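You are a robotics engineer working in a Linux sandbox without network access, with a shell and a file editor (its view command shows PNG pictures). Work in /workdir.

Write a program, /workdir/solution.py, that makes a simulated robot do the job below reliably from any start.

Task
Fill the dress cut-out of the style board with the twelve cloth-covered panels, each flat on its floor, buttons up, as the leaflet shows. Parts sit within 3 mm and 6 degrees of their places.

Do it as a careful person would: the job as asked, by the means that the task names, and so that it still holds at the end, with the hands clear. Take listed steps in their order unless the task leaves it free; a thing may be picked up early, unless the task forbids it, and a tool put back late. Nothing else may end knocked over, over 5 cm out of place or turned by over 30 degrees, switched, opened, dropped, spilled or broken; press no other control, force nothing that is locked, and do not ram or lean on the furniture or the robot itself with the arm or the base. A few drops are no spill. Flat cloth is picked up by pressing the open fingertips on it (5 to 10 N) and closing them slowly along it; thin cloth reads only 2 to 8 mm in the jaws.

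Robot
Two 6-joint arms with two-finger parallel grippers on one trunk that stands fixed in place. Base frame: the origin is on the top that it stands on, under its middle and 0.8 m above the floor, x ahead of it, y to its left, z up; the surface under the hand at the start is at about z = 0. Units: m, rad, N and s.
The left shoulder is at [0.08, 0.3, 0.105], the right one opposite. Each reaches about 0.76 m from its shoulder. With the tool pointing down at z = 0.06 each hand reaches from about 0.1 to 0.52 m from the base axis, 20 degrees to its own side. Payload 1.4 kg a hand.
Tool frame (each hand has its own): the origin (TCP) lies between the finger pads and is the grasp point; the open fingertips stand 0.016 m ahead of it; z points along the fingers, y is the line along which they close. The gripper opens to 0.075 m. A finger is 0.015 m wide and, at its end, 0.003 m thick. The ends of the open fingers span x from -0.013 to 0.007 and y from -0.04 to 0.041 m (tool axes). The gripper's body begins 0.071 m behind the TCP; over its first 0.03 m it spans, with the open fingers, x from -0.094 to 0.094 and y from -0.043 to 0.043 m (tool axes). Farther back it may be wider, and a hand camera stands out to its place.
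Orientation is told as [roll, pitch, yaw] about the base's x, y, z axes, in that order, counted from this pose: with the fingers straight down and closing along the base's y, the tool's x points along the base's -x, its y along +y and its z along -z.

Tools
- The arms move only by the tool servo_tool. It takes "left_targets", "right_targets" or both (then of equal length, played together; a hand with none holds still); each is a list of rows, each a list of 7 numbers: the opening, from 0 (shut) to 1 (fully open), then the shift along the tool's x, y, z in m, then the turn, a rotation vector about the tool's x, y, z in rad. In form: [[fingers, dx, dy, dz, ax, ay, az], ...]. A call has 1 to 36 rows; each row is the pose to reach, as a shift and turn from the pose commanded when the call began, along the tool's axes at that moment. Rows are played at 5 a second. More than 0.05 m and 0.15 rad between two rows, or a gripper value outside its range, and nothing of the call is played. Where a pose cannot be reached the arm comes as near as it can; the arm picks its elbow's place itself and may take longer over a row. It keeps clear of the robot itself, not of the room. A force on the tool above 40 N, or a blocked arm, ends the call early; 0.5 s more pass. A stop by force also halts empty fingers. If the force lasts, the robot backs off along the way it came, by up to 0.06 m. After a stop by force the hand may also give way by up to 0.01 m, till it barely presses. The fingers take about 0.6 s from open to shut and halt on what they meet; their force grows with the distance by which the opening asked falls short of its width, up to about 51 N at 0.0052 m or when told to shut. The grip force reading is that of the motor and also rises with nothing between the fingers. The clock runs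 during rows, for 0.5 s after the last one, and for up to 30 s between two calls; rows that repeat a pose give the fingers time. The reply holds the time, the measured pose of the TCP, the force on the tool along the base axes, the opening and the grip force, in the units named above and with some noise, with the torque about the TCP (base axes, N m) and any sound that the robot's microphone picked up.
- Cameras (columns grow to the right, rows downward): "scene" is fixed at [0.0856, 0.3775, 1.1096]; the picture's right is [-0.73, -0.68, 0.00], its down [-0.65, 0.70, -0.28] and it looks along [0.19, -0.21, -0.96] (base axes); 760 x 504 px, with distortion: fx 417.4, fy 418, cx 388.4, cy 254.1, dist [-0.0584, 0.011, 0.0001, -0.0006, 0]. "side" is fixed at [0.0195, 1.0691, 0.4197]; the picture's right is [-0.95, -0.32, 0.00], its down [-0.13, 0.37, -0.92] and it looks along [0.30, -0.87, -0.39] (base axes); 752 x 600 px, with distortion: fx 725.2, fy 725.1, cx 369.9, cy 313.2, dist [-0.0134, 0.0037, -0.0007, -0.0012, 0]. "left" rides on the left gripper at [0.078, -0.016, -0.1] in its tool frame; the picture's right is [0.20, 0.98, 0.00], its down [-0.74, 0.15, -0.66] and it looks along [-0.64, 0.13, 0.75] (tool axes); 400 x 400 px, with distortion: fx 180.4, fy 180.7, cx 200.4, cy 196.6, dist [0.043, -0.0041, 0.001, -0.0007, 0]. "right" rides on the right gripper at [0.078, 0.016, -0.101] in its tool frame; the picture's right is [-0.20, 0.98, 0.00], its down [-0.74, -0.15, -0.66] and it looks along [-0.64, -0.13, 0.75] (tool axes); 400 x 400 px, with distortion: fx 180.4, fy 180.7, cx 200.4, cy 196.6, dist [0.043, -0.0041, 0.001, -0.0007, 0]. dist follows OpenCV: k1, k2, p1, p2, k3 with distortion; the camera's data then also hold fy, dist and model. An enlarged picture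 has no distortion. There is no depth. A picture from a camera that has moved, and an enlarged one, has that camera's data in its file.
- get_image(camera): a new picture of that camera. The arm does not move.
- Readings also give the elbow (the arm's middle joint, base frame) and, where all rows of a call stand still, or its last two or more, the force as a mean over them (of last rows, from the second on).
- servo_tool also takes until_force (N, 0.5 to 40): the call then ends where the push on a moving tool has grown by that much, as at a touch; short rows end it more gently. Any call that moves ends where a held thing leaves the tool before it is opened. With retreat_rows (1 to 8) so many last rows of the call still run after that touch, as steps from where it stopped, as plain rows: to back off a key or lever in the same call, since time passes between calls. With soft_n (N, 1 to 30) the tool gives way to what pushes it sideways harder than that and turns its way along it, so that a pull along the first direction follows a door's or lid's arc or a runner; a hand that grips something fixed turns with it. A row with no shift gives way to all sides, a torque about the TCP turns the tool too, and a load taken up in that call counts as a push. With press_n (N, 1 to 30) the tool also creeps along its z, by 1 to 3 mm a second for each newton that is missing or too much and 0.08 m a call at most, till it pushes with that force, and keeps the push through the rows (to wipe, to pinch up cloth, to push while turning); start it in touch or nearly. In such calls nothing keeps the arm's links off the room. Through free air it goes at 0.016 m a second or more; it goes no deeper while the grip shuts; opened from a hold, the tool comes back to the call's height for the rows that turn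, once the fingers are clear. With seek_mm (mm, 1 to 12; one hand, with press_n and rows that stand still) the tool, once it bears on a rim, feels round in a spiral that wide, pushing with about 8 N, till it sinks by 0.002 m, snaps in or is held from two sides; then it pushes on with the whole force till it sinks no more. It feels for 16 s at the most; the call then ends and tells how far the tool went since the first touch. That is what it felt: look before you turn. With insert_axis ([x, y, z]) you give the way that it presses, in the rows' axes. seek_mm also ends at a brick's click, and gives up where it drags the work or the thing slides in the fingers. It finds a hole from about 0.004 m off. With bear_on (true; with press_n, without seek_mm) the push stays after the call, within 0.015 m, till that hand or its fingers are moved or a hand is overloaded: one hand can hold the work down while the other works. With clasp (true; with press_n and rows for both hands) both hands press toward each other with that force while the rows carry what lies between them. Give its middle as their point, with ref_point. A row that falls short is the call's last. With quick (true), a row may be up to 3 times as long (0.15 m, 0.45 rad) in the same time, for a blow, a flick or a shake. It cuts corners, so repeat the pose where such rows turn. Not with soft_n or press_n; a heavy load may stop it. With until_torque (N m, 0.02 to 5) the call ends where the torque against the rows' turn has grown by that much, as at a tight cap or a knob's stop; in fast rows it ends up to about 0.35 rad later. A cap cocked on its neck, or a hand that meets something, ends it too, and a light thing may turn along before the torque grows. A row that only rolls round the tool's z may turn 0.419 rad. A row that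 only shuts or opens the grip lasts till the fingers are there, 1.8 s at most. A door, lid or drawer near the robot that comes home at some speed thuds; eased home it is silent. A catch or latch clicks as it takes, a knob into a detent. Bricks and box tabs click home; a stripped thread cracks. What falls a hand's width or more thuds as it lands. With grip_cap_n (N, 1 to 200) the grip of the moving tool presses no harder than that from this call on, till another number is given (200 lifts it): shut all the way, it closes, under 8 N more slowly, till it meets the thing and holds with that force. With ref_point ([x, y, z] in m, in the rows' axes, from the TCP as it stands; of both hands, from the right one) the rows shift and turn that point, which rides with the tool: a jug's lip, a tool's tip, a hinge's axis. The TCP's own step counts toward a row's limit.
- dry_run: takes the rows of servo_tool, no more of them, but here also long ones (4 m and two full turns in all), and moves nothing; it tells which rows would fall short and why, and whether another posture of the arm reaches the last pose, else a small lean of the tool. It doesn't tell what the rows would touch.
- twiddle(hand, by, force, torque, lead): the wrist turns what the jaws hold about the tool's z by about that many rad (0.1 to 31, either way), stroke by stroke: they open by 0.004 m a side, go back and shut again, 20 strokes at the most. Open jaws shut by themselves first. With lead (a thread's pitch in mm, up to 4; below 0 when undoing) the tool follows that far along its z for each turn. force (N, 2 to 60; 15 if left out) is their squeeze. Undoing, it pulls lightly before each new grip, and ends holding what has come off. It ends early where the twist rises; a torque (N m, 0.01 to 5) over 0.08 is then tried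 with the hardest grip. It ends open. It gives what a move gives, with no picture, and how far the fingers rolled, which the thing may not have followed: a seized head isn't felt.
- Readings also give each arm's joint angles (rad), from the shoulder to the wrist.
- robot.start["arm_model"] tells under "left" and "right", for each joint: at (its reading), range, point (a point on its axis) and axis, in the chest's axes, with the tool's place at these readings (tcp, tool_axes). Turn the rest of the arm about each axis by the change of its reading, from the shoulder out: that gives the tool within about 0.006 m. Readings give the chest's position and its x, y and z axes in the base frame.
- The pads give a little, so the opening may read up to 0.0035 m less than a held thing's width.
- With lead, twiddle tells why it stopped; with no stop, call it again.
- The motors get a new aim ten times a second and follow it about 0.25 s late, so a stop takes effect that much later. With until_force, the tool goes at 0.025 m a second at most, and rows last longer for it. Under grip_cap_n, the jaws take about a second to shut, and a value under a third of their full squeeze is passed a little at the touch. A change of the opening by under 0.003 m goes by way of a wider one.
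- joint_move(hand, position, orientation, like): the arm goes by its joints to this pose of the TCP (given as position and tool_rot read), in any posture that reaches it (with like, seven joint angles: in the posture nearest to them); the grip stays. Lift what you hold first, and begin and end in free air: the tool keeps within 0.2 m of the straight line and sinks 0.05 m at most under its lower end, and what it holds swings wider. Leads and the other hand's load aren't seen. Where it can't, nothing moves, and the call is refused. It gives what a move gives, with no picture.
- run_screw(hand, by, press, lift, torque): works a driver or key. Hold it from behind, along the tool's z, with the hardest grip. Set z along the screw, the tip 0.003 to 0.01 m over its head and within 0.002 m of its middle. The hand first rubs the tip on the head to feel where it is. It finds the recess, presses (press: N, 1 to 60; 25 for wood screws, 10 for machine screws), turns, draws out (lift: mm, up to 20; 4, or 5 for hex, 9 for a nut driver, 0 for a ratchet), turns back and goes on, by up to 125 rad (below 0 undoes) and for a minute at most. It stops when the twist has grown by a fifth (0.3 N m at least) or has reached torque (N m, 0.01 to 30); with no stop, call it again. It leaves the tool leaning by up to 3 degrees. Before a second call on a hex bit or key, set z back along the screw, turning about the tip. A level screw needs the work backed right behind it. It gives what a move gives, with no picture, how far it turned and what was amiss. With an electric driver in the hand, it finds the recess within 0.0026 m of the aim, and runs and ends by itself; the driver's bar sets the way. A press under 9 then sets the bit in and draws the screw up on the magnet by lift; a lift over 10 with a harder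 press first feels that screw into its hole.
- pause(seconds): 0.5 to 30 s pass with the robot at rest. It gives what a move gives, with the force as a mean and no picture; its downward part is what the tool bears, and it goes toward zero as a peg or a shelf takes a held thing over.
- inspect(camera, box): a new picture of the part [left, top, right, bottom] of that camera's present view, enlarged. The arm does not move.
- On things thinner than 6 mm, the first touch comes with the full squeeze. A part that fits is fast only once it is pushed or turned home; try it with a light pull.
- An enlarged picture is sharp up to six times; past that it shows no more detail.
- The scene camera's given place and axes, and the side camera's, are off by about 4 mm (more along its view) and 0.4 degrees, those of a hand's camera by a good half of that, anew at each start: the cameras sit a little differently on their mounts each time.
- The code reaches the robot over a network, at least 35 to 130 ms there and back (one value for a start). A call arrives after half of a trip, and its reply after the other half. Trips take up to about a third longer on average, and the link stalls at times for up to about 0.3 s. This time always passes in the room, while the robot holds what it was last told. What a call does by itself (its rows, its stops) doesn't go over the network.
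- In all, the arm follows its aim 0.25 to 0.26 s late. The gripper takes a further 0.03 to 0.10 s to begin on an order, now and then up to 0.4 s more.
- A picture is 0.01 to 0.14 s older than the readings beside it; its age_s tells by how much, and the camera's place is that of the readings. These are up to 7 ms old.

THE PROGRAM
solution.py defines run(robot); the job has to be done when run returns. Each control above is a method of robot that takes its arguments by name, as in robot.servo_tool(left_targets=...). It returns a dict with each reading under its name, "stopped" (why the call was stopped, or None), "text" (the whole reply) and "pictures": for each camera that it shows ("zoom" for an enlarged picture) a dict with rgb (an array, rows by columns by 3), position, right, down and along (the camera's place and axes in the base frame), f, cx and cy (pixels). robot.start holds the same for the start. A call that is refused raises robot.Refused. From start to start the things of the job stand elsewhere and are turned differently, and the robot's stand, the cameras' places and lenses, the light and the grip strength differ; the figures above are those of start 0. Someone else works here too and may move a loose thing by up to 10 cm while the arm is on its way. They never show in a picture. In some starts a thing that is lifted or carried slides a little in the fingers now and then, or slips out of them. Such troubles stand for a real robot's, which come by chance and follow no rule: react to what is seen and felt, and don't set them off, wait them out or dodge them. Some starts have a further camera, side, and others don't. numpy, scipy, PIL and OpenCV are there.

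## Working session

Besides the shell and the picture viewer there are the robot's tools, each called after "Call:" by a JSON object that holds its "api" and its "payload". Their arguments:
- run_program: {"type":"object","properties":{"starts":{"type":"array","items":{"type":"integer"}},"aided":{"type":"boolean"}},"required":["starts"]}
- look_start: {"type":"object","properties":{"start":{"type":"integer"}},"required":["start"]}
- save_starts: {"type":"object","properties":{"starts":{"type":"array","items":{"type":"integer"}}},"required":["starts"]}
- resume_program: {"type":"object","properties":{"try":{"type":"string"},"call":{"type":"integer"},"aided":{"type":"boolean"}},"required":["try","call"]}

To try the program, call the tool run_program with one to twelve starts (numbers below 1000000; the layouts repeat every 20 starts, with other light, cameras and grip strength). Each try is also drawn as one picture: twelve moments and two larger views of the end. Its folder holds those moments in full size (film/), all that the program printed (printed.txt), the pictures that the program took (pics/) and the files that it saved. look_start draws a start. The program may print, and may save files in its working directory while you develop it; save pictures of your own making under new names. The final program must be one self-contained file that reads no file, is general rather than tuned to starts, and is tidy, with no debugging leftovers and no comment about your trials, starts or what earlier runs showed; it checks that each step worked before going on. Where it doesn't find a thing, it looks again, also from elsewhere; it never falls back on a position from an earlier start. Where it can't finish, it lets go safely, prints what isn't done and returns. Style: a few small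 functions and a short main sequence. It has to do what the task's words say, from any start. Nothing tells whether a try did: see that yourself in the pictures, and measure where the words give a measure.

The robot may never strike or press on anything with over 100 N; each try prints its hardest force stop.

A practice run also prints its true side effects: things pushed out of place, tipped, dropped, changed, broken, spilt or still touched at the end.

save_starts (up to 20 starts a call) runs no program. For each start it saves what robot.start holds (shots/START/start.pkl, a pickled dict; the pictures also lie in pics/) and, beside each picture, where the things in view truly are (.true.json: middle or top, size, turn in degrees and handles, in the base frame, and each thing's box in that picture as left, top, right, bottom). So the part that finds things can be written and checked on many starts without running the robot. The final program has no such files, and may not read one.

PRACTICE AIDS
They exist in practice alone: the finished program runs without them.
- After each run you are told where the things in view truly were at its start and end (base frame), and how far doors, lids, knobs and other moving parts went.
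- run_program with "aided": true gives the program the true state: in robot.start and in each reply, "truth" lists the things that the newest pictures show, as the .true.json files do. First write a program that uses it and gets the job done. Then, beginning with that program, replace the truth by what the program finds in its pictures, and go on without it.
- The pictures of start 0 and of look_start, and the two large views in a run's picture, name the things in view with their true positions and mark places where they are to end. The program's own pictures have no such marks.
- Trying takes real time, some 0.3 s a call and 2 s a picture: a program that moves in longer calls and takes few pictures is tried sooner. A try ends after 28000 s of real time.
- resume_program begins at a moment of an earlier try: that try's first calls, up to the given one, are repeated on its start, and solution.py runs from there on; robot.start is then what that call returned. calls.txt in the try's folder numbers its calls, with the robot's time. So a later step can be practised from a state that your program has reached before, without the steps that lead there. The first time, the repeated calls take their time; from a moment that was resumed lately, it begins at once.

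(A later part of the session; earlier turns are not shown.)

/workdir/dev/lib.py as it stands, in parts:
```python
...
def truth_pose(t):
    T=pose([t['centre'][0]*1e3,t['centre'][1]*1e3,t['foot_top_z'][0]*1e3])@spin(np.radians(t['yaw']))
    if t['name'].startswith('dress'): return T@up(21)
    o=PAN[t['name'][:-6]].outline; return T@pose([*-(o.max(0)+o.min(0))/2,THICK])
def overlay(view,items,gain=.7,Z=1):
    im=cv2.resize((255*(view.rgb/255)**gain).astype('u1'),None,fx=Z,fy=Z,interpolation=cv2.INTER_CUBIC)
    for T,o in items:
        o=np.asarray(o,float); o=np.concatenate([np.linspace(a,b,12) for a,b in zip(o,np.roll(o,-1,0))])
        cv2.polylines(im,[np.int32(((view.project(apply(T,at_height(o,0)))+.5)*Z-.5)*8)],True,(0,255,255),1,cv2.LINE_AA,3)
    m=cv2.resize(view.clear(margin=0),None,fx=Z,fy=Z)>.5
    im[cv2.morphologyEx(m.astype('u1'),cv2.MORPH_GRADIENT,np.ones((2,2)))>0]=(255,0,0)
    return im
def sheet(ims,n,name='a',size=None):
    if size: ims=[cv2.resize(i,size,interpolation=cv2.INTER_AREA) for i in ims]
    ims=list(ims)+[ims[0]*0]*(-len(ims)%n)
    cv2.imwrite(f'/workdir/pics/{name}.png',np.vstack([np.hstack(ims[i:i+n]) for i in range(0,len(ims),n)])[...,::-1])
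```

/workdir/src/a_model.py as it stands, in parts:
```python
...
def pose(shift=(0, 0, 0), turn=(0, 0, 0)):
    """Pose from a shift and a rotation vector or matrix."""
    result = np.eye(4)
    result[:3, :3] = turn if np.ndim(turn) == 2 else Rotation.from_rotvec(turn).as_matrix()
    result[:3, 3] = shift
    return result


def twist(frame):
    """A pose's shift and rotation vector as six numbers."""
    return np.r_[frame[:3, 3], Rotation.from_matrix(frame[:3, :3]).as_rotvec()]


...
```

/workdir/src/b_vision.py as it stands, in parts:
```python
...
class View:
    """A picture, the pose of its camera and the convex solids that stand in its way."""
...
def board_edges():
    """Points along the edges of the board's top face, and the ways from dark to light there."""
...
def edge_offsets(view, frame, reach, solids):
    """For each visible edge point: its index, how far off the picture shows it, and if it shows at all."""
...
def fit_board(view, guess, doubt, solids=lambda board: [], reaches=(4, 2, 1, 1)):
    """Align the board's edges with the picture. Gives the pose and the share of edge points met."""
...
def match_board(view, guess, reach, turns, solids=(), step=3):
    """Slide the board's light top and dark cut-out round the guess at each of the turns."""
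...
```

```bash
cd /workdir; cat src/a_model.py
```

```text
"""Fill the dress cut-out of the style board with its twelve panels, in the leaflet's order.

Lengths are in mm and poses are 4 x 4 matrices. A panel's frame lies on its top face under the
button; the board's frame lies in the middle of its top face, with y toward the neckline.
"""
from functools import lru_cache

import cv2
import numpy as np
from numpy.linalg import inv, norm
from scipy.ndimage import gaussian_filter1d, map_coordinates
from scipy.optimize import linprog
from scipy.spatial.transform import Rotation

# ---------------------------------------------------------------- poses

def pose(shift=(0, 0, 0), turn=(0, 0, 0)):
    """Pose from a shift and a rotation vector or matrix."""
    result = np.eye(4)
    result[:3, :3] = turn if np.ndim(turn) == 2 else Rotation.from_rotvec(turn).as_matrix()
    result[:3, 3] = shift
    return result


def twist(frame):
    """A pose's shift and rotation vector as six numbers."""
    return np.r_[frame[:3, 3], Rotation.from_matrix(frame[:3, :3]).as_rotvec()]


def apply(frame, points):
    return np.asarray(points) @ frame[:3, :3].T + frame[:3, 3]


def up(height):
    return pose((0, 0, height))


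def spin(angle):
    return pose(turn=(0, 0, angle))


def heading(frame):
    return np.arctan2(frame[1, 0], frame[0, 0])


def slope(frame):
    return np.arccos(np.clip(frame[2, 2], -1, 1))


def levelled(frame, height):
    return pose((*frame[:2, 3], height)) @ spin(heading(frame))


def at_height(points, height):
    return np.c_[points, np.full(len(points), height)]


def mirrored(outline):
    return [(-x, y) for x, y in reversed(outline)]


def normals(outline):
    """Outward normals of an anticlockwise polygon's sides."""
    sides = np.roll(outline, -1, 0) - outline
    return sides[:, ::-1] * (1, -1) / norm(sides, axis=1, keepdims=True)


# ---------------------------------------------------------------- the dress

BOARD_TOP, CUT_DEPTH, THICK, BUTTON_RADIUS, BUTTON_TOP = 21.0, 8.0, 14.0, 8.0, 16.0
HALF_DRESS = [(96, -139), (60, -87), (52, -21), (68, -21), (34, 24), (34, 46), (46, 91),
              (88, 71), (105, 109), (52, 133), (22, 139)]
DRESS = np.array(HALF_DRESS + [(0, 106)] + mirrored(HALF_DRESS), float)
CARD = np.array([(120, -160), (120, 160), (-120, 160), (-120, -160)], float)
WALL_PLAY, PANEL_PLAY = 0.2, 0.5    # the cut-out is this much larger, a panel this much smaller

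BODICE = [(0, 46), (34, 46), (46, 91), (52, 133), (22, 139), (0, 106)]
SLEEVE = [(46, 91), (88, 71), (105, 109), (52, 133)]
PEPLUM = [(0, -21), (68, -21), (34, 24), (0, 24)]
GORE = [(21, -87), (60, -87), (52, -21), (16, -21)]
FLOUNCE = [(0, -139), (96, -139), (60, -87), (0, -87)]
LEAFLET = {
    "pink bodice": mirrored(BODICE), "yellow bodice": BODICE,
    "green sleeve": mirrored(SLEEVE), "blue sleeve": SLEEVE,
    "purple waistband": [(-34, 24), (34, 24), (34, 46), (-34, 46)],
    "orange peplum": mirrored(PEPLUM), "teal peplum": PEPLUM,
    "blue gore": mirrored(GORE), "green gore": GORE,
    "red gore": [(-21, -87), (21, -87), (16, -21), (-16, -21)],
    "yellow flounce": mirrored(FLOUNCE), "pink flounce": FLOUNCE,
}

REPEAT = 21.25    # the prints repeat on one staggered lattice over the whole dress
DYES = dict(pink=(228, 90, 146), yellow=(228, 186, 35), green=(40, 135, 75), blue=(40, 72, 170),
            purple=(95, 45, 135), orange=(228, 108, 35), teal=(25, 135, 135), red=(195, 40, 45),
            white=(238, 235, 220), ink=(50, 40, 40))


def rings(x, y, lean):
    """A motif is a list of signed distances, one for each dye, drawn over one another."""
    r = np.hypot(x, y)
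    return [r - 7.5, r - 5.25, r - 2.7]


def fan(x, y, lean):
    r, angle = np.hypot(x, y), abs(np.arctan2(x, y))
    return [np.maximum(r - 8.95, r * (angle - np.radians(a))) for a in (70, 50, 30, 10)] + [r - 2.55]


def leaf(x, y, lean):
    along, across = (x + lean * y) / np.sqrt(2), abs(y - lean * x) / np.sqrt(2)
    blade = (across - 3.85 * (1 - (along / 9.3) ** 2)) / np.hypot(1, 0.089 * along)
    return [np.maximum(blade, -across - 0.1), np.hypot(abs(x) - REPEAT / 2, y) - 1.6]


def diamond(x, y, lean):
    d = 0.781 * abs(x) + 0.625 * abs(y)
    return [d - 5.08, d - 2.65]


PRINTS = dict(pink=(rings, "yellow pink white"), teal=(rings, "yellow teal pink"),
              yellow=(fan, "red red red red green"), orange=(fan, "blue blue blue blue white"),
              green=(leaf, "yellow orange"), red=(leaf, "white yellow"),
              blue=(diamond, "orange white"), purple=(diamond, "yellow white"))


def cloth(colour, x, y, step):
    """The printed cloth of a ground colour at the dress coordinates x, y."""
    motif, dyes = PRINTS[colour]
    row = np.round((y - 1) / REPEAT)
    shapes = motif((x + (row + 1) * REPEAT / 2) % REPEAT - REPEAT / 2, y - 1 - row * REPEAT, row % 2 * 2 - 1)
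    image = np.zeros((*x.shape, 3)) + DYES[colour]
    for shape, dye in zip(shapes, dyes.split()):
        for distance, paint in ((shape, dye), (abs(shape) - 0.3, "ink")):
            image += np.clip(0.5 - distance / step, 0, 1)[..., None] * (DYES[paint] - image)
    return np.float32(image)


class Panel:
    def __init__(self, name):
        self.name = name
        moments = cv2.moments(np.float32(LEAFLET[name]))
        middle = np.array([moments["m10"], moments["m01"]]) / moments["m00"]
        self.outline = LEAFLET[name] - middle
        self.seat = pose((*middle, THICK - CUT_DEPTH))    # its place, in the board's frame
        self.laid = None     # where it was last seen in the cut-out, in the board's frame
        self.loose = None    # where it was last seen elsewhere, in the base frame

    @lru_cache(maxsize=None)
    def face(self, step):
        """The top face on a grid: points, colours and which points lie clear of the edge."""
        (x0, y0), (nx, ny) = self.outline.min(0), np.int32(np.ptp(self.outline, axis=0) / step)
        fine = round(step / 0.25)
        x, y = np.meshgrid(x0 + 0.25 * np.arange(nx * fine), y0 + 0.25 * np.arange(ny * fine))
        image = cloth(self.name.split()[0], x + self.seat[0, 3], y + self.seat[1, 3], 0.25)
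        points, image = (cv2.resize(a, (nx, ny), interpolation=cv2.INTER_AREA) for a in (np.dstack([x, y]), image))
        outside = ((points[:, :, None] - self.outline) * normals(self.outline)).sum(3).max(2)
        return points, image, outside < -1.8

    def solids(self, frame):
        """Corners of the body and of the button."""
        angles = np.arange(12) * np.pi / 6
        circle = BUTTON_RADIUS * np.c_[np.cos(angles), np.sin(angles)]
        body = np.r_[at_height(self.outline, 0), at_height(self.outline, -THICK)]
        button = np.r_[at_height(circle * 1.12, 0), at_height(circle * 1.12, 13), at_height(circle * 0.7, BUTTON_TOP)]
        return [apply(frame, body), apply(frame, button)]
```

```bash
cd /workdir; cat src/b_vision.py
```

```text
# ---------------------------------------------------------------- seeing

def camera_frame(picture):
    axes = np.array([picture["right"], picture["down"], picture["along"]]).T
    return pose(1000 * np.array(picture["position"]), Rotation.from_matrix(axes).as_matrix())


class View:
    """A picture, the pose of its camera and the convex solids that stand in its way."""

    def __init__(self, picture, frame=None, blockers=()):
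        self.rgb = np.float32(picture["rgb"])
        self.lens = np.array([[picture["f"], 0, picture["cx"]], [0, picture["f"], picture["cy"]], [0, 0, 1]])
        self.frame = camera_frame(picture) if frame is None else frame
        self.blockers = list(blockers)

    def eye(self, frame):
        return (inv(frame) @ self.frame)[:3, 3]

    def project(self, points):
        rays = apply(inv(self.frame), points) @ self.lens.T
        return rays[..., :2] / np.maximum(rays[..., 2:], 1)

    def clear(self, solids=(), margin=3):
        """1 for each pixel that no solid covers."""
        mask = np.ones(self.rgb.shape[:2], np.float32)
        for solid in [*self.blockers, *solids]:
            cv2.fillConvexPoly(mask, cv2.convexHull(np.int32(self.project(solid) * 8)), 0, shift=3)
        return cv2.erode(mask, np.ones((2 * margin + 1,) * 2), borderValue=0)

    def flatten(self, image, frame, corner, shape, step):
        """The image as it lies on a grid in the frame's xy plane."""
        pixels = step * self.lens[0, 0] / norm(self.eye(frame))
        if pixels > 1.3:
            image = cv2.GaussianBlur(image, (0, 0), 0.4 * np.sqrt(pixels ** 2 - 1))
        grid = np.array([[step, 0, corner[0]], [0, step, corner[1]], [0, 0, 1]])
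        warp = self.lens @ (inv(self.frame) @ frame)[:3, [0, 1, 3]] @ grid
        return cv2.warpPerspective(image, warp, (int(shape[1]), int(shape[0])),
                                   flags=cv2.WARP_INVERSE_MAP | cv2.INTER_LINEAR)


def blur(image, sigma):
    return cv2.GaussianBlur(image, (0, 0), sigma)


def hue(rgb):
    """Two colour coordinates that shadows leave alone; grey is 0."""
    return np.float32(rgb @ [[1, 0.5], [-1, 0.5], [0, -1]] / (rgb.sum(-1, keepdims=True) + 15))


def detail(rgb, mask, sigma):
    """The band-passed logarithm of the masked image, with brightness played down."""
    weight = np.float32(np.dstack([mask] * 3))
    level = np.log(blur(rgb * weight, sigma) / (blur(weight, sigma) + 1e-6) + 0.12 * rgb[mask].mean())
    level -= 0.6 * level.mean(2, keepdims=True)
    level -= blur(level * weight, 4 * sigma) / (blur(weight, 4 * sigma) + 1e-6)
    return level / (level[mask].std() + 1e-6)


def best_match(image, template, mask=None):
    """Highest correlation of the template in the image, and the column and row of its corner."""
    scores = cv2.matchTemplate(image, template, cv2.TM_CCOEFF_NORMED, mask=mask)
    scores[~(abs(scores) <= 1)] = 0
    _, score, _, place = cv2.minMaxLoc(scores)
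    return score, np.array(place)


def pose_step(view, frame, points, gradients, errors, guess, doubt):
    """One Gauss-Newton step from errors, in standard deviations, at points of the frame's xy plane."""
    eye, (x, y), (gx, gy) = view.eye(frame), points.T, gradients.T
    gz = (gx * (x - eye[0]) + gy * (y - eye[1])) / eye[2]
    jacobian = np.c_[gx, gy, gz, gz * y, -gz * x, gy * x - gx * y]
    trust = np.diag(1 / np.square(doubt))
    step = np.linalg.solve(jacobian.T @ jacobian + trust, jacobian.T @ errors + trust @ twist(inv(frame) @ guess))
    return frame @ pose(step[:3], step[3:])


ANY_POSE = (30, 30, 20, 0.15, 0.15, 0.5)


def visible_face(view, panel, frame, step, solids=()):
    points, _, inner = panel.face(step)
    clear = view.clear([panel.solids(frame)[1], *solids])
    return inner & (view.flatten(clear, frame, points[0, 0], inner.shape, step) > 0.9)


def fit_panel(view, panel, guess, doubt=ANY_POSE, solids=(), steps=(1, 0.5, 0.25)):
    """Align the panel's print with the picture. Gives the pose and the correlation reached."""
    frame, score = guess, 0
    for step in steps:
        points, model, _ = panel.face(step)
        for _ in range(8):
            mask = visible_face(view, panel, frame, step, solids)
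            if mask.sum() * step ** 2 < 150 or view.eye(frame)[2] < 5:
                return guess, 0
            wanted = detail(model, mask, np.hypot(1.6, 0.25 / step))
            seen = detail(view.flatten(view.rgb, frame, points[0, 0], mask.shape, step), mask, 1.6)
            score = float(np.mean(wanted[mask] * seen[mask]))
            slopes = np.stack(np.gradient((wanted + seen) / 2, step, axis=(1, 0)), -1)[mask]
            errors = (wanted - seen)[mask]
            power = np.square(errors).mean(1, keepdims=True)
            weight = 1 / (1 + power / (3 * power.mean())) / (6 * errors.std())
            last, frame = frame, pose_step(view, frame, np.repeat(points[mask], 3, 0),
                                           (slopes * weight[..., None]).reshape(-1, 2),
                                           (errors * weight).ravel(), guess, doubt)
            if norm(twist(inv(last) @ frame) * (1, 1, 0.3, 10, 10, 30)) < 0.08 * step:
                break
    return frame, score


def match_panel(view, panel, guess, reach, turns, step=2):
    """Slide the panel's colours round the guess at each of the turns. Gives (score, pose), best first."""
    points, model, inner = panel.face(step)
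    colours, pad, found = hue(view.rgb), round(reach / step), []
    clear = view.clear(margin=1)[..., None]
    colours = colours * clear + hue(model)[inner].mean(0) * (1 - clear)
    for turn in turns:
        frame = guess @ spin(turn)
        eye = view.eye(frame)
        mask = inner & (norm(points + 8 * eye[:2] / eye[2], axis=2) > BUTTON_RADIUS + 1)
        area = view.flatten(colours, frame, points[0, 0] - pad * step, np.add(mask.shape, 2 * pad), step)
        score, place = best_match(blur(area, 0.6), blur(hue(model), 0.7), np.float32(mask))
        found.append((score, frame @ pose((*(place - pad) * step, 0))))
    return sorted(found, key=lambda item: -item[0])


def agreement(view, panel, frame):
    """How well the colours all over the face agree with the print, from 0 to 1."""
    points, model, inner = panel.face(1)
    mask = visible_face(view, panel, frame, 1)
    if mask.sum() < 0.25 * inner.sum():
        return 0
    wanted = hue(blur(model, 0.8))[mask]
    seen = hue(blur(view.flatten(view.rgb, frame, points[0, 0], mask.shape, 1), 0.6))[mask]
    if norm(np.median(seen - wanted, axis=0)) > 0.2:
        return 0
    wanted, seen = wanted - wanted.mean(0), seen - seen.mean(0)
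    return float((wanted * seen).sum() / (norm(wanted) * norm(seen) + 1e-6))


def find_panel(view, panel, guesses, reach, turns, doubt=ANY_POSE, tries=4):
    """The panel's pose near one of the guesses and its score; None if it isn't there."""
    matches = [m for guess in guesses for m in match_panel(view, panel, guess, reach, turns)]
    best, tried = (None, 0.6), []
    for _, guess in sorted(matches, key=lambda item: -item[0]):
        if len(tried) == tries:
            break
        if all(norm(twist(inv(other) @ guess) * (1, 1, 1, 40, 40, 40)) > 10 for other in tried):
            tried.append(guess)
            frame, score = fit_panel(view, panel, guess, doubt, steps=(2, 1, 0.5))
            best = max(best, (frame, score * agreement(view, panel, frame)), key=lambda item: item[1])
    return best


@lru_cache(maxsize=None)
def board_edges():
    """Points along the edges of the board's top face, and the ways from dark to light there."""
    points, ways = [], []
    for outline, side, play, spacing in ((DRESS, 1, WALL_PLAY, 1.5), (CARD, -1, 0, 6)):
        for a, b, normal in zip(outline, np.roll(outline, -1, 0), normals(outline)):
            for t in np.arange(2.5, norm(b - a) - 2.5, spacing):
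                points.append(a + t * (b - a) / norm(b - a) + play * normal)
                ways.append(side * normal)
    return np.array(points), np.array(ways)


def edge_offsets(view, frame, reach, solids):
    """For each visible edge point: its index, how far off the picture shows it, and if it shows at all."""
    points, ways = board_edges()
    offsets = np.linspace(-reach - 1, reach + 1, 61)
    probes = (points[:, None] + offsets[:, None] * ways[:, None]).reshape(-1, 2)
    pixels = view.project(apply(frame, at_height(probes, 0))).T[::-1].reshape(2, len(points), -1)
    index = np.flatnonzero(map_coordinates(view.clear(solids, 2), pixels[:, :, 30], order=1) > 0.99)
    profiles = map_coordinates(view.rgb.min(2), pixels[:, index], order=1, mode="nearest")
    spacing = offsets[1] - offsets[0]
    rise = gaussian_filter1d(profiles, max(0.35 / spacing, 1), axis=1, order=1)
    peak = rise[:, 1:-1].argmax(1) + 1
    before, at, after = (rise[np.arange(len(peak)), peak + k] for k in (-1, 0, 1))
    shift = offsets[peak] + spacing * np.clip((after - before) / (4 * at - 2 * before - 2 * after + 1e-9), -1, 1)
    return index, shift, (at / spacing > 0.08 * profiles.max(1)) & (abs(shift) < reach)


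def fit_board(view, guess, doubt, solids=lambda board: [], reaches=(4, 2, 1, 1)):
    """Align the board's edges with the picture. Gives the pose and the share of edge points met."""
    (points, ways), frame = board_edges(), guess
    for reach in reaches:
        index, shift, shows = edge_offsets(view, frame, reach, solids(frame))
        if shows.sum() < 25:
            return guess, 0
        spots, way = points[index][shows], ways[index][shows]
        rays = apply(frame, at_height(spots + shift[shows, None] * way, 0))
        for spread in reach * np.array([1, 0.5, 0.3, 0.2, 0.2]):
            eye, ends = view.eye(frame), apply(inv(frame), rays)
            hits = eye[:2] + (ends[:, :2] - eye[:2]) * eye[2] / (eye[2] - ends[:, 2:])
            errors = ((hits - spots) * way).sum(1)
            weight = 1 / (1 + (errors / spread) ** 2) / (0.4 * reach)
            frame = pose_step(view, frame, spots, way * weight[:, None], errors * weight, guess, doubt)
    return frame, np.sum(abs(errors) < 0.5) / len(index)


def match_board(view, guess, reach, turns, solids=(), step=3):
    """Slide the board's light top and dark cut-out round the guess at each of the turns."""
    corner, pad, found = CARD.min(0) - 4 * step, round(reach / step), []
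    model = np.zeros(np.int32(-2 * corner[::-1] / step), np.float32)
    for outline, level in ((CARD * 1.04, -0.5), (CARD, 1), (DRESS, -1)):
        cv2.fillPoly(model, [np.int32((outline - corner) / step * 8)], level, shift=3)
    model -= blur(model, 5)
    layers = np.dstack([np.log(view.rgb.min(2) + 10), view.clear(solids)])
    for turn in turns:
        frame = guess @ spin(turn)
        light, clear = cv2.split(view.flatten(layers, frame, corner - pad * step, np.add(model.shape, 2 * pad), step))
        clear = np.float32(clear > 0.95)
        light = np.clip(light - blur(light * clear, 5) / (blur(clear, 5) + 1e-6), -0.3, 0.3) * clear
        _, score, _, place = cv2.minMaxLoc(cv2.matchTemplate(light, model, cv2.TM_CCORR))
        found.append((score, frame @ pose((*(np.array(place) - pad) * step, 0))))
    return max(found, key=lambda item: item[0])[1]


FINGER = [(16, -4, 5.5, 2.6), (14.5, -7, 7, 3), (-10, -28, 7, 6.5), (-52, -75, 7, 21), (-71, -94, 7, 24)]


def hand_solids(opening):
    """Convex pieces of the hand in the tool frame; FINGER lists z, least x, most x and thickness."""
    body = [(x, y, z) for x in (-94, 7) for y in (-48, 48) for z in (-64, -100)]
    fingers = [[(x, side * (opening / 2 + y), z) for z, *span, thick in FINGER[k:k + 2] for x in span for y in (0, thick)]
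               for side in (-1, 1) for k in range(len(FINGER) - 1)]
    return [np.array(solid) for solid in [body, *fingers]]


def mount_from_fingers(picture, mount, opening):
    """The hand camera's true pose in the tool frame, from where it sees the two fingertips."""
    view = View(picture, mount, hand_solids(opening))
    drawn, seen = blur(view.clear(margin=0), 1), np.log(view.rgb.max(2) + 10)
    seen, drawn = (np.pad(image, 60, mode="edge") for image in (seen, drawn))
    across, sums, scores = 0, 0, []
    for side in (-1, 1):
        tip = np.array([6.5, side * (opening / 2 + 1.5), 13])
        pixel = view.project(tip)
        x, y = np.int32(pixel) + 60
        score, place = best_match(seen[y - 50:y + 54, x - 50:x + 50], drawn[y - 16:y + 20, x - 16:x + 16])
        ray = mount[:3, :3] @ inv(view.lens) @ (*(pixel + place - 34), 1)
        off_ray = np.eye(3) - np.outer(ray, ray) / (ray @ ray)
        across, sums = across + off_ray, sums + off_ray @ tip
        scores.append(score)
    return pose(np.linalg.solve(across, sums), mount[:3, :3]), min(scores)
```

```bash
cd /workdir; cat dev/kin.py; cat dev/lib.py; cat dev/e3.py
```

```text
import numpy as np, cv2, pickle
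from scipy.spatial.transform import Rotation as Rot
DOWN = np.diag([-1.0, 1.0, -1.0])
BASE = {"left": np.array([0.06, 0.3, 0.105]), "right": np.array([0.06, -0.3, 0.105])}
SHOULDER, UPPER, FORE, WRIST, FORE_BEND = 0.02, 0.2641, 0.2523, 0.074, 0.2403
TOOL = np.array([0.0439, 0.0, 0.1664])
LOW = np.array([-2.5, -1.536, 0.035, -1.536, -1.536, -2.059]); HIGH = np.array([2.5, 2.059, 3.054, 1.536, 1.536, 2.059])
def pose(p, R=np.eye(3)):
    T=np.eye(4); T[:3,:3]=R; T[:3,3]=p; return T
def tool(p,yaw=0,tilt=0): return pose(p,Rot.from_euler('yz',[-tilt,yaw]).as_matrix()@DOWN)
def fk(hand,q):
    a=np.array([q[1],q[1]+q[2]-FORE_BEND,q[1]+q[2]+q[3]]); L=np.array([UPPER,FORE,WRIST])
    r=SHOULDER+L@np.sin(a)
    R=Rot.from_euler('ZYX',[q[0],a[2],q[4]]).as_matrix()@Rot.from_euler('z',q[5]).as_matrix()
    return pose(BASE[hand]+[r*np.cos(q[0]),r*np.sin(q[0]),L@np.cos(a)]+R@TOOL,R)
def ik(hand,T):
    R=T[:3,:3]; w=T[:3,3]-R@TOOL-BASE[hand]
    yaw=np.arctan2(w[1],w[0])
    pitch,side,roll=Rot.from_matrix(DOWN@Rot.from_euler('z',-yaw).as_matrix()@R).as_euler('YXZ'); pitch+=np.pi
    r=np.hypot(*w[:2])-SHOULDER-WRIST*np.sin(pitch); z=w[2]-WRIST*np.cos(pitch)
    c=(r*r+z*z-UPPER**2-FORE**2)/(2*UPPER*FORE)
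    if abs(c)>1: return None
    b=np.arccos(c); s=np.arctan2(r,z)-np.arctan2(FORE*np.sin(b),UPPER+FORE*c)
    return np.array([yaw,s,b+FORE_BEND,pitch-s-b-FORE_BEND,side,roll])
def read(r,hand): return pose(r[hand+'_position'],Rot.from_euler('xyz',r[hand+'_tool_rot']).as_matrix()@DOWN)
def proj(p,X):
    R=np.array([p['right'],p['down'],p['along']]); c=(np.atleast_2d(X)-p['position'])@R.T
    K=np.array([[p['f'],0,p['cx']],[0,p.get('fy',p['f']),p['cy']],[0,0,1]])
    return cv2.projectPoints(c,np.zeros(3),np.zeros(3),K,np.array(p.get('dist',np.zeros(5))))[0][:,0]
class Arm:
    def __init__(s,robot,hand): s.robot=robot; s.hand=hand; s.r=robot.start; s.grip=1.; s.cmd=read(s.r,hand)
    def play(s,Ts,**k):
        for i in range(0,len(Ts),36):
            rows=[]
            for T in Ts[i:i+36]:
                D=np.linalg.inv(s.cmd)@T; rows.append([s.grip,*map(float,D[:3,3]),*map(float,Rot.from_matrix(D[:3,:3]).as_rotvec())])
            s.r=s.robot.servo_tool(**{s.hand+'_targets':rows},**k); s.cmd=T
            if s.r['stopped']: print('STOP',s.r['stopped']); s.cmd=read(s.r,s.hand); break
        return s.r
    def sync(s):
        s.cmd=read(s.r,s.hand)
        s.r=s.robot.joint_move(hand=s.hand,position=s.r[s.hand+'_position'],orientation=s.r[s.hand+'_tool_rot'])
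    def go(s,T,hold=2):
        a,b=ik(s.hand,s.cmd),ik(s.hand,T); n=int(np.abs(b-a).sum()/.11)+1
        return s.play([fk(s.hand,a+(b-a)*(i+1)/n) for i in range(n)]+[T]*hold)
    def line(s,T,step=.01,hold=2,**k):
        rv=Rot.from_matrix(s.cmd[:3,:3].T@T[:3,:3]).as_rotvec(); d=T[:3,3]-s.cmd[:3,3]
        n=int(max(np.linalg.norm(d)/step,np.linalg.norm(rv)/.1))+1
        return s.play([pose(s.cmd[:3,3]+d*(i+1)/n,s.cmd[:3,:3]@Rot.from_rotvec(rv*(i+1)/n).as_matrix()) for i in range(n)]+[T]*hold,**k)
def ok(hand,T,m=.03):
    q=ik(hand,T); return q is not None and (q>LOW+m).all() and (q<HIGH-m).all()
import glob,pickle,time,json,sys
for f in sorted(glob.glob('/workdir/src/*.py')): exec(compile(open(f).read(),f,'exec'))
np.set_printoptions(precision=2,suppress=True,linewidth=200)
def rd(r,h): return pose(1000*np.array(r[h+'_position']),Rotation.from_euler('xyz',r[h+'_tool_rot']).as_matrix()@np.diag([-1,1,-1]))
PAN={n:Panel(n) for n in LEAFLET}
def truth_pose(t):
    T=pose([t['centre'][0]*1e3,t['centre'][1]*1e3,t['foot_top_z'][0]*1e3])@spin(np.radians(t['yaw']))
    if t['name'].startswith('dress'): return T@up(21)
    o=PAN[t['name'][:-6]].outline; return T@pose([*-(o.max(0)+o.min(0))/2,THICK])
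def overlay(view,items,gain=.7,Z=1):
    im=cv2.resize((255*(view.rgb/255)**gain).astype('u1'),None,fx=Z,fy=Z,interpolation=cv2.INTER_CUBIC)
    for T,o in items:
        o=np.asarray(o,float); o=np.concatenate([np.linspace(a,b,12) for a,b in zip(o,np.roll(o,-1,0))])
        cv2.polylines(im,[np.int32(((view.project(apply(T,at_height(o,0)))+.5)*Z-.5)*8)],True,(0,255,255),1,cv2.LINE_AA,3)
    m=cv2.resize(view.clear(margin=0),None,fx=Z,fy=Z)>.5
    im[cv2.morphologyEx(m.astype('u1'),cv2.MORPH_GRADIENT,np.ones((2,2)))>0]=(255,0,0)
    return im
def sheet(ims,n,name='a',size=None):
    if size: ims=[cv2.resize(i,size,interpolation=cv2.INTER_AREA) for i in ims]
    ims=list(ims)+[ims[0]*0]*(-len(ims)%n)
    cv2.imwrite(f'/workdir/pics/{name}.png',np.vstack([np.hstack(ims[i:i+n]) for i in range(0,len(ims),n)])[...,::-1])
def run(robot):
    out=[]; S=robot.start
    a=Arm(robot,'left'); a.sync()
    C=S['pictures']['side']['position']; p=np.array([.3,.5,.16]); d=C-p; d/=np.linalg.norm(d)
    z=np.array([0,0,-1.]); z-=d*(d@z); z/=np.linalg.norm(z)
    for R,g in ((np.c_[np.cross(d,z),d,z],0.),(np.c_[-d,np.cross(z,-d),z],.21)):
        a.grip=g; a.go(pose(p,R)); print(a.r['text'][:200].replace('\n','|'),a.r['text'][-200:].replace('\n','|'))
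        for dz,h in ((.0,45),(.06,150)):
            u,v=proj(S['pictures']['side'],p+[0,0,dz])[0]
            out.append((robot.inspect(camera='side',box=[max(0,int(u-h)),max(0,int(v-h)),int(u+h),int(v+h)])['pictures']['zoom'],a.r))
    a.go(tool([.1,.62,.12],1.4))
    for g in (1,.5,.21,0):
        a.grip=g; a.line(a.cmd,hold=4)
        out.append((robot.inspect(camera='left',box=[130,120,270,260])['pictures']['zoom'],a.r))
    a.go(tool([-.08,.52,.18],2.1)); print(a.r['text'][:200].replace('\n','|'),a.r['text'][-200:].replace('\n','|'))
    a.go(tool([.4,.3,.14],0))
    a.line(tool([.47,.3,.14],0)); print(a.r['text'][:200].replace('\n','|'),a.r['text'][-250:].replace('\n','|'),a.r['stopped'])
    a.line(tool([.35,.3,.14],0)); print(a.r['text'][:100].replace('\n','|'))
    print([t for t in robot.inspect(camera='left',box=[0,200,200,400])['truth'] if 'leaf' in t['name']])
    pickle.dump(out,open('zooms.pkl','wb'))
```

View /workdir/start0/pics/000_scene.png

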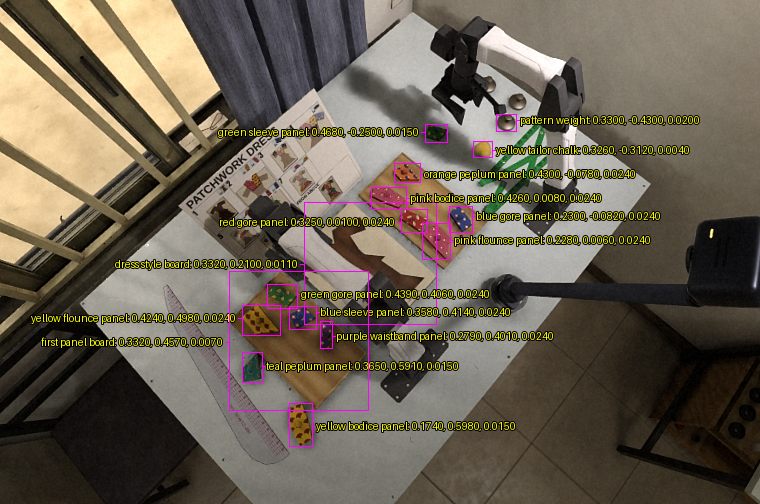

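View /workdir/start0/pics/000_side.png

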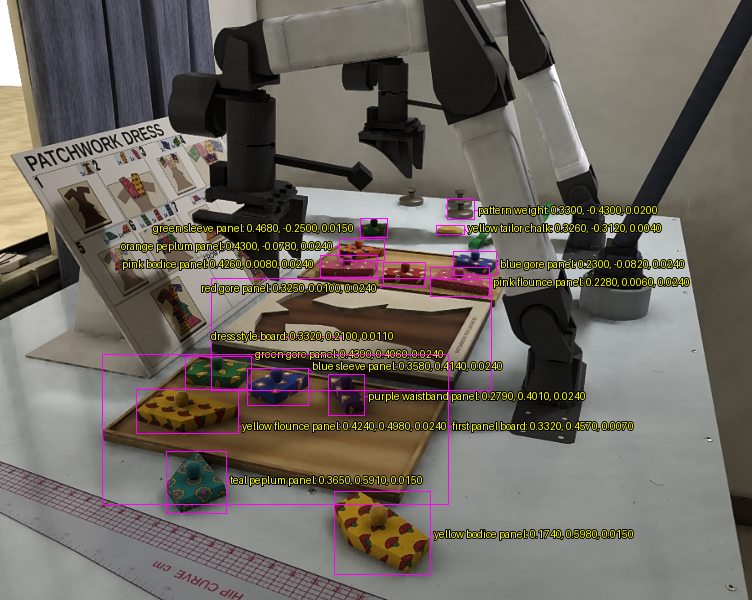

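```bash
cd /workdir; cat dev/e2.py; cat dev/v1.py; cat dev/v2.py; cat dev/t1.py; ls runs/006_start15 runs/004_start9; cat tab.py; cat runs/006_start15/printed.txt | head -30
```

```text
def run(robot):
    out=[]; S=robot.start
    A={h:Arm(robot,h) for h in BASE}
    for a in A.values(): a.sync()
    A['left'].go(tool([-.08,.52,.18],2.1)); A['right'].go(tool([.28,-.45,.16],-.6))
    r=robot.get_image(camera='scene'); truth=r['truth']; out.append(('all','scene',truth,r['pictures']['scene'],None,None))
    for t in truth:
        n=t['name']
        if n.endswith('panel'):
            u,v=proj(S['pictures']['scene'],np.array(t['centre']))[0]; h=42
            try: r=robot.inspect(camera='scene',box=[int(u-h),int(v-h),int(u+h),int(v+h)])
            except robot.Refused as e: print(n,e); continue
            out.append((n,'scene',t,r['pictures']['zoom'],None,None))
        if n.startswith('dress'):
            board=t
            for dx,dy,h in ((0,0,100),(0,.3,110),(0,-.3,110)):
                u,v=proj(S['pictures']['scene'],np.array(t['centre'])+[dx,dy,0])[0]
                r=robot.inspect(camera='scene',box=[max(0,int(u-h)),max(0,int(v-h)),min(760,int(u+h)),min(504,int(v+h))])
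                out.append((n if dy==0 else 'tile','scene',t,r['pictures']['zoom'],None,None))
    for a in A.values(): a.grip=.6
    A['left'].go(tool([.3,.45,.15],.5))
    rng=np.random.default_rng(int(S['pictures']['scene']['position'][2]*1e4))
    for t in sorted(truth,key=lambda t:-t['centre'][1]):
        if not t['name'].endswith('panel'): continue
        c=np.array(t['centre']); h='left' if c[1]>board['centre'][1] else 'right'; d=c-BASE[h]
        if not .2<np.hypot(*d[:2])<.5: continue
        for dyaw in (-1.2,1.2):
            for tilt in (0,.2,.35):
                T=tool([c[0],c[1],.08],np.arctan2(d[1],d[0])+dyaw*rng.uniform(.3,1.3),tilt)
                if ok(h,T): break
            else: continue
            A[h].go(T)
            r=robot.inspect(camera=h,box=[100,80,300,280]); out.append((t['name'],h,t,r['pictures']['zoom'],A[h].r,T))
    a=A['left']; a.grip=.21
    for i in range(14):
        T=tool(np.array(board['centre'])+[rng.uniform(-.12,.1),rng.uniform(-.07,.07),rng.uniform(.05,.08)],rng.uniform(-1.7,1.1),rng.uniform(0,.35))
        if not ok('left',T) or np.hypot(*(T[:2,3]-BASE['left'][:2]))<.2: continue
        a.go(T); r=robot.get_image(camera='left'); out.append((board['name'],'left',board,r['pictures']['left'],a.r,T))
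    pickle.dump(out,open('zooms.pkl','wb'))
import sys,glob; sys.path.insert(0,'dev')
from rect0 import *
ims=[]
for f in sorted(glob.glob('runs/006*/zooms.pkl')):
    D=pickle.load(open(f,'rb')); print(f,len(D))
    for n in ('yellow bodice panel','blue sleeve panel','red gore panel'):
        d=[d for d in D if d[0]==n and d[1]=='scene'][0]; t=d[2]
        ims.append(rect(d[3],t['centre'],np.radians(t['yaw']),t['foot_top_z'][0]+.014,.055,.11/260))
    H=[d for d in D if d[1] in('left','right')]
    ims+=[cv2.resize(d[3]['rgb'],(260,260),interpolation=cv2.INTER_AREA) for d in (H[0],H[7],H[15])]
cv2.imwrite('pics/a.png',np.vstack([np.hstack([cv2.resize(x,(260,260)) for x in ims[i:i+6]]) for i in range(0,len(ims),6)])[...,::-1])
from kin import *
D=pickle.load(open('runs/008_start3/zooms.pkl','rb'))
ims=[]
for i,(p,r) in enumerate(D[:4]):
    im=(255*(p['rgb']/255.)**.6).astype('u1').copy(); T=read(r,'left'); st=.005 if i%2==0 else .02
    for a in range(-6,7):
        for b in range(-9,5):
            X=np.array([a*st,0,b*st]) if i<2 else np.array([0,a*st,b*st]); x=proj(p,T[:3,:3]@X+T[:3,3])[0]
            cv2.circle(im,tuple(x.round().astype(int)),4 if a==b==0 else 1,(255,0,0),-1)
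    ims.append(cv2.resize(im[:,76:676],(400,400),interpolation=cv2.INTER_AREA))
for p,r in D[4:]: ims.append((255*(p['rgb']/255.)**.6).astype('u1'))
cv2.imwrite('pics/a.png',np.vstack([np.hstack(ims[:4]),np.hstack(ims[4:])])[...,::-1])
from lib import *
R=[];ims=[]
for s in range(20):
    S=pickle.load(open(f'shots/{s}/start.pkl','rb'))
    for h in ('left','right'):
        p=dict(S['pictures'][h]); K=np.array([[p['f'],0,p['cx']],[0,p['fy'],p['cy']],[0,0,1]]); K2=np.array([[450,0,200],[0,450,240],[0,0,1.]])
        p.update(rgb=cv2.undistort(p['rgb'],K,p['dist'],None,K2),f=450,cx=200,cy=240)
        m0=inv(rd(S,h))@camera_frame(p); m,sc=mount_from_fingers(p,m0,75); R.append([*(m-m0)[:3,3],sc])
        if s<2: ims.append(overlay(View(p,m,hand_solids(75)),[]))
R=np.array(R); print(R.T); print(np.median(R,0),R[R[:,3]>.85].mean(0),R[R[:,3]>.85].std(0))
OBS={}
for f in sorted(glob.glob('runs/006*/zooms.pkl')):
    D=pickle.load(open(f,'rb'))
    for h in ('left','right'):
        L=[d for d in D if d[1]==h and d[0].endswith('panel')]
        ms=[mount_from_fingers(d[3],inv(rd(d[4],h))@camera_frame(d[3]),45) for d in L]; m=ms[0][0].copy(); m[:3,3]=np.median([x[0][:3,3] for x in ms],0)
        sc=[];t=time.time()
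        for d in L:
            H=rd(d[4],h); v=View(d[3],H@m,[apply(H,s) for s in hand_solids(45)]); P=PAN[d[0][:-6]]; T0=truth_pose(d[2])
            T,q=find_panel(v,P,[T0],30,np.radians([-10,-5,0,5,10])); sc.append(q)
            if T is not None:
                T,_=fit_panel(v,P,T,steps=(.25,)); OBS.setdefault((f,h),[]).append((H,T0@inv(T)@H))
            else: ims.append(overlay(v,[(T0,P.outline)]))
        print(f,h,np.array(sc),(time.time()-t)/len(L))
pickle.dump(OBS,open('dev/obs.pkl','wb'))
sheet(ims[:12],4)
runs/004_start9:
calls.txt
film
film.png
pics
printed.txt
solution.py
zooms.pkl

runs/006_start15:
calls.txt
film
film.png
pics
printed.txt
solution.py
zooms.pkl
import json,glob,pickle,numpy as np
for s in range(10,20):
    T={}
    for f in glob.glob(f'shots/{s}/pics/*.true.json'):
        for t in json.load(open(f))['things']:
            if 'size' in t: T[t['name']]=t
            else: print('   other',t)
    d=pickle.load(open(f'shots/{s}/start.pkl','rb'))
    p=d['pictures']['scene']
    print('==',s,p['position'],p['along'],p['f'],p['rgb'].shape, d['pictures']['side']['position'] if 'side' in d['pictures'] else None, sum('panel' in n and 'board' not in n for n in T))
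    print('; '.join(f"{n.replace(' panel','')} {t['centre'][0]:.3f},{t['centre'][1]:.3f},{t['foot_top_z'][0]} y{t['yaw']:.0f}"+(f" T{t['tilt']}" if t['tilt'] else '') for n,t in sorted(T.items())))
```

```bash
cd /workdir; cat > dev/t2.py <<'E'
from lib import *
ims=[];ims2=[]
for f in sorted(glob.glob('runs/006*/zooms.pkl')):
    D=pickle.load(open(f,'rb'))
    d=[d for d in D if d[0].startswith('dress') and d[1]=='scene'][0]
    T0=truth_pose(d[2]); v=View(d[3]); t=time.time()
    g=match_board(v,T0@pose((40,-30,0)),120,np.radians(np.arange(-180,180,5)))
    T,s=fit_board(v,g,(20,20,20,.01,.01,.2),reaches=(6,4,2,1,1))
    print(f,twist(inv(T0)@g),twist(inv(T0)@T)*[1,1,1,57,57,57],s,time.time()-t)
    ims.append(overlay(v,[(T,DRESS),(T,CARD)]))
    i,sh,ok=edge_offsets(v,T,2,[]); pts,ways=board_edges(); card=abs(pts[i]).max(1)>0; card=(abs(pts[i][:,0])>119)|(abs(pts[i][:,1])>159)
    print(' card',[ (np.median(sh[card&ok&(ways[i]@w>.9)]).round(2)) for w in ((1,0),(-1,0),(0,1),(0,-1))],'dress',np.median(sh[~card&ok]),sh[~card&ok].std())
sheet(ims,2)
E
python3 dev/t2.py
```

```text
runs/006_start15/zooms.pkl [-5.  3.  0.  0.  0.  0.] [-4.27  2.06  2.79 -0.04  0.26 -0.03] 0.8342602892102335 0.46528100967407227
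 card [np.float64(-0.46), np.float64(-1.2), np.float64(-0.75), np.float64(-1.5)] dress -0.024717314541339897 0.1254060738555292
runs/006_start18/zooms.pkl [-2. -3.  0.  0.  0.  0.] [-2.12 -0.91 -6.1   0.38 -0.07 -0.08] 0.7864293659621802 0.44184017181396484
 card [np.float64(-0.91), np.float64(-0.74), np.float64(-0.63), np.float64(-1.53)] dress -0.044626030325889625 0.18192174605052902
runs/006_start2/zooms.pkl [-5.  3.  0.  0.  0.  0.] [-5.84  3.08 -2.08  0.23  0.22  0.16] 0.7899441340782123 0.44779181480407715
 card [np.float64(-0.71), np.float64(-0.95), np.float64(-0.88), np.float64(-1.49)] dress -0.047900539636611984 0.19789875803725684
runs/006_start4/zooms.pkl [-2. -9.  0.  0.  0.  0.] [-3.06 -5.13 -8.55 -0.35  0.33 -0.06] 0.8798665183537263 0.41948819160461426
 card [np.float64(-0.32), np.float64(-1.34), np.float64(-0.48), np.float64(-1.4)] dress -0.021718450635671634 0.1700409106600077
```

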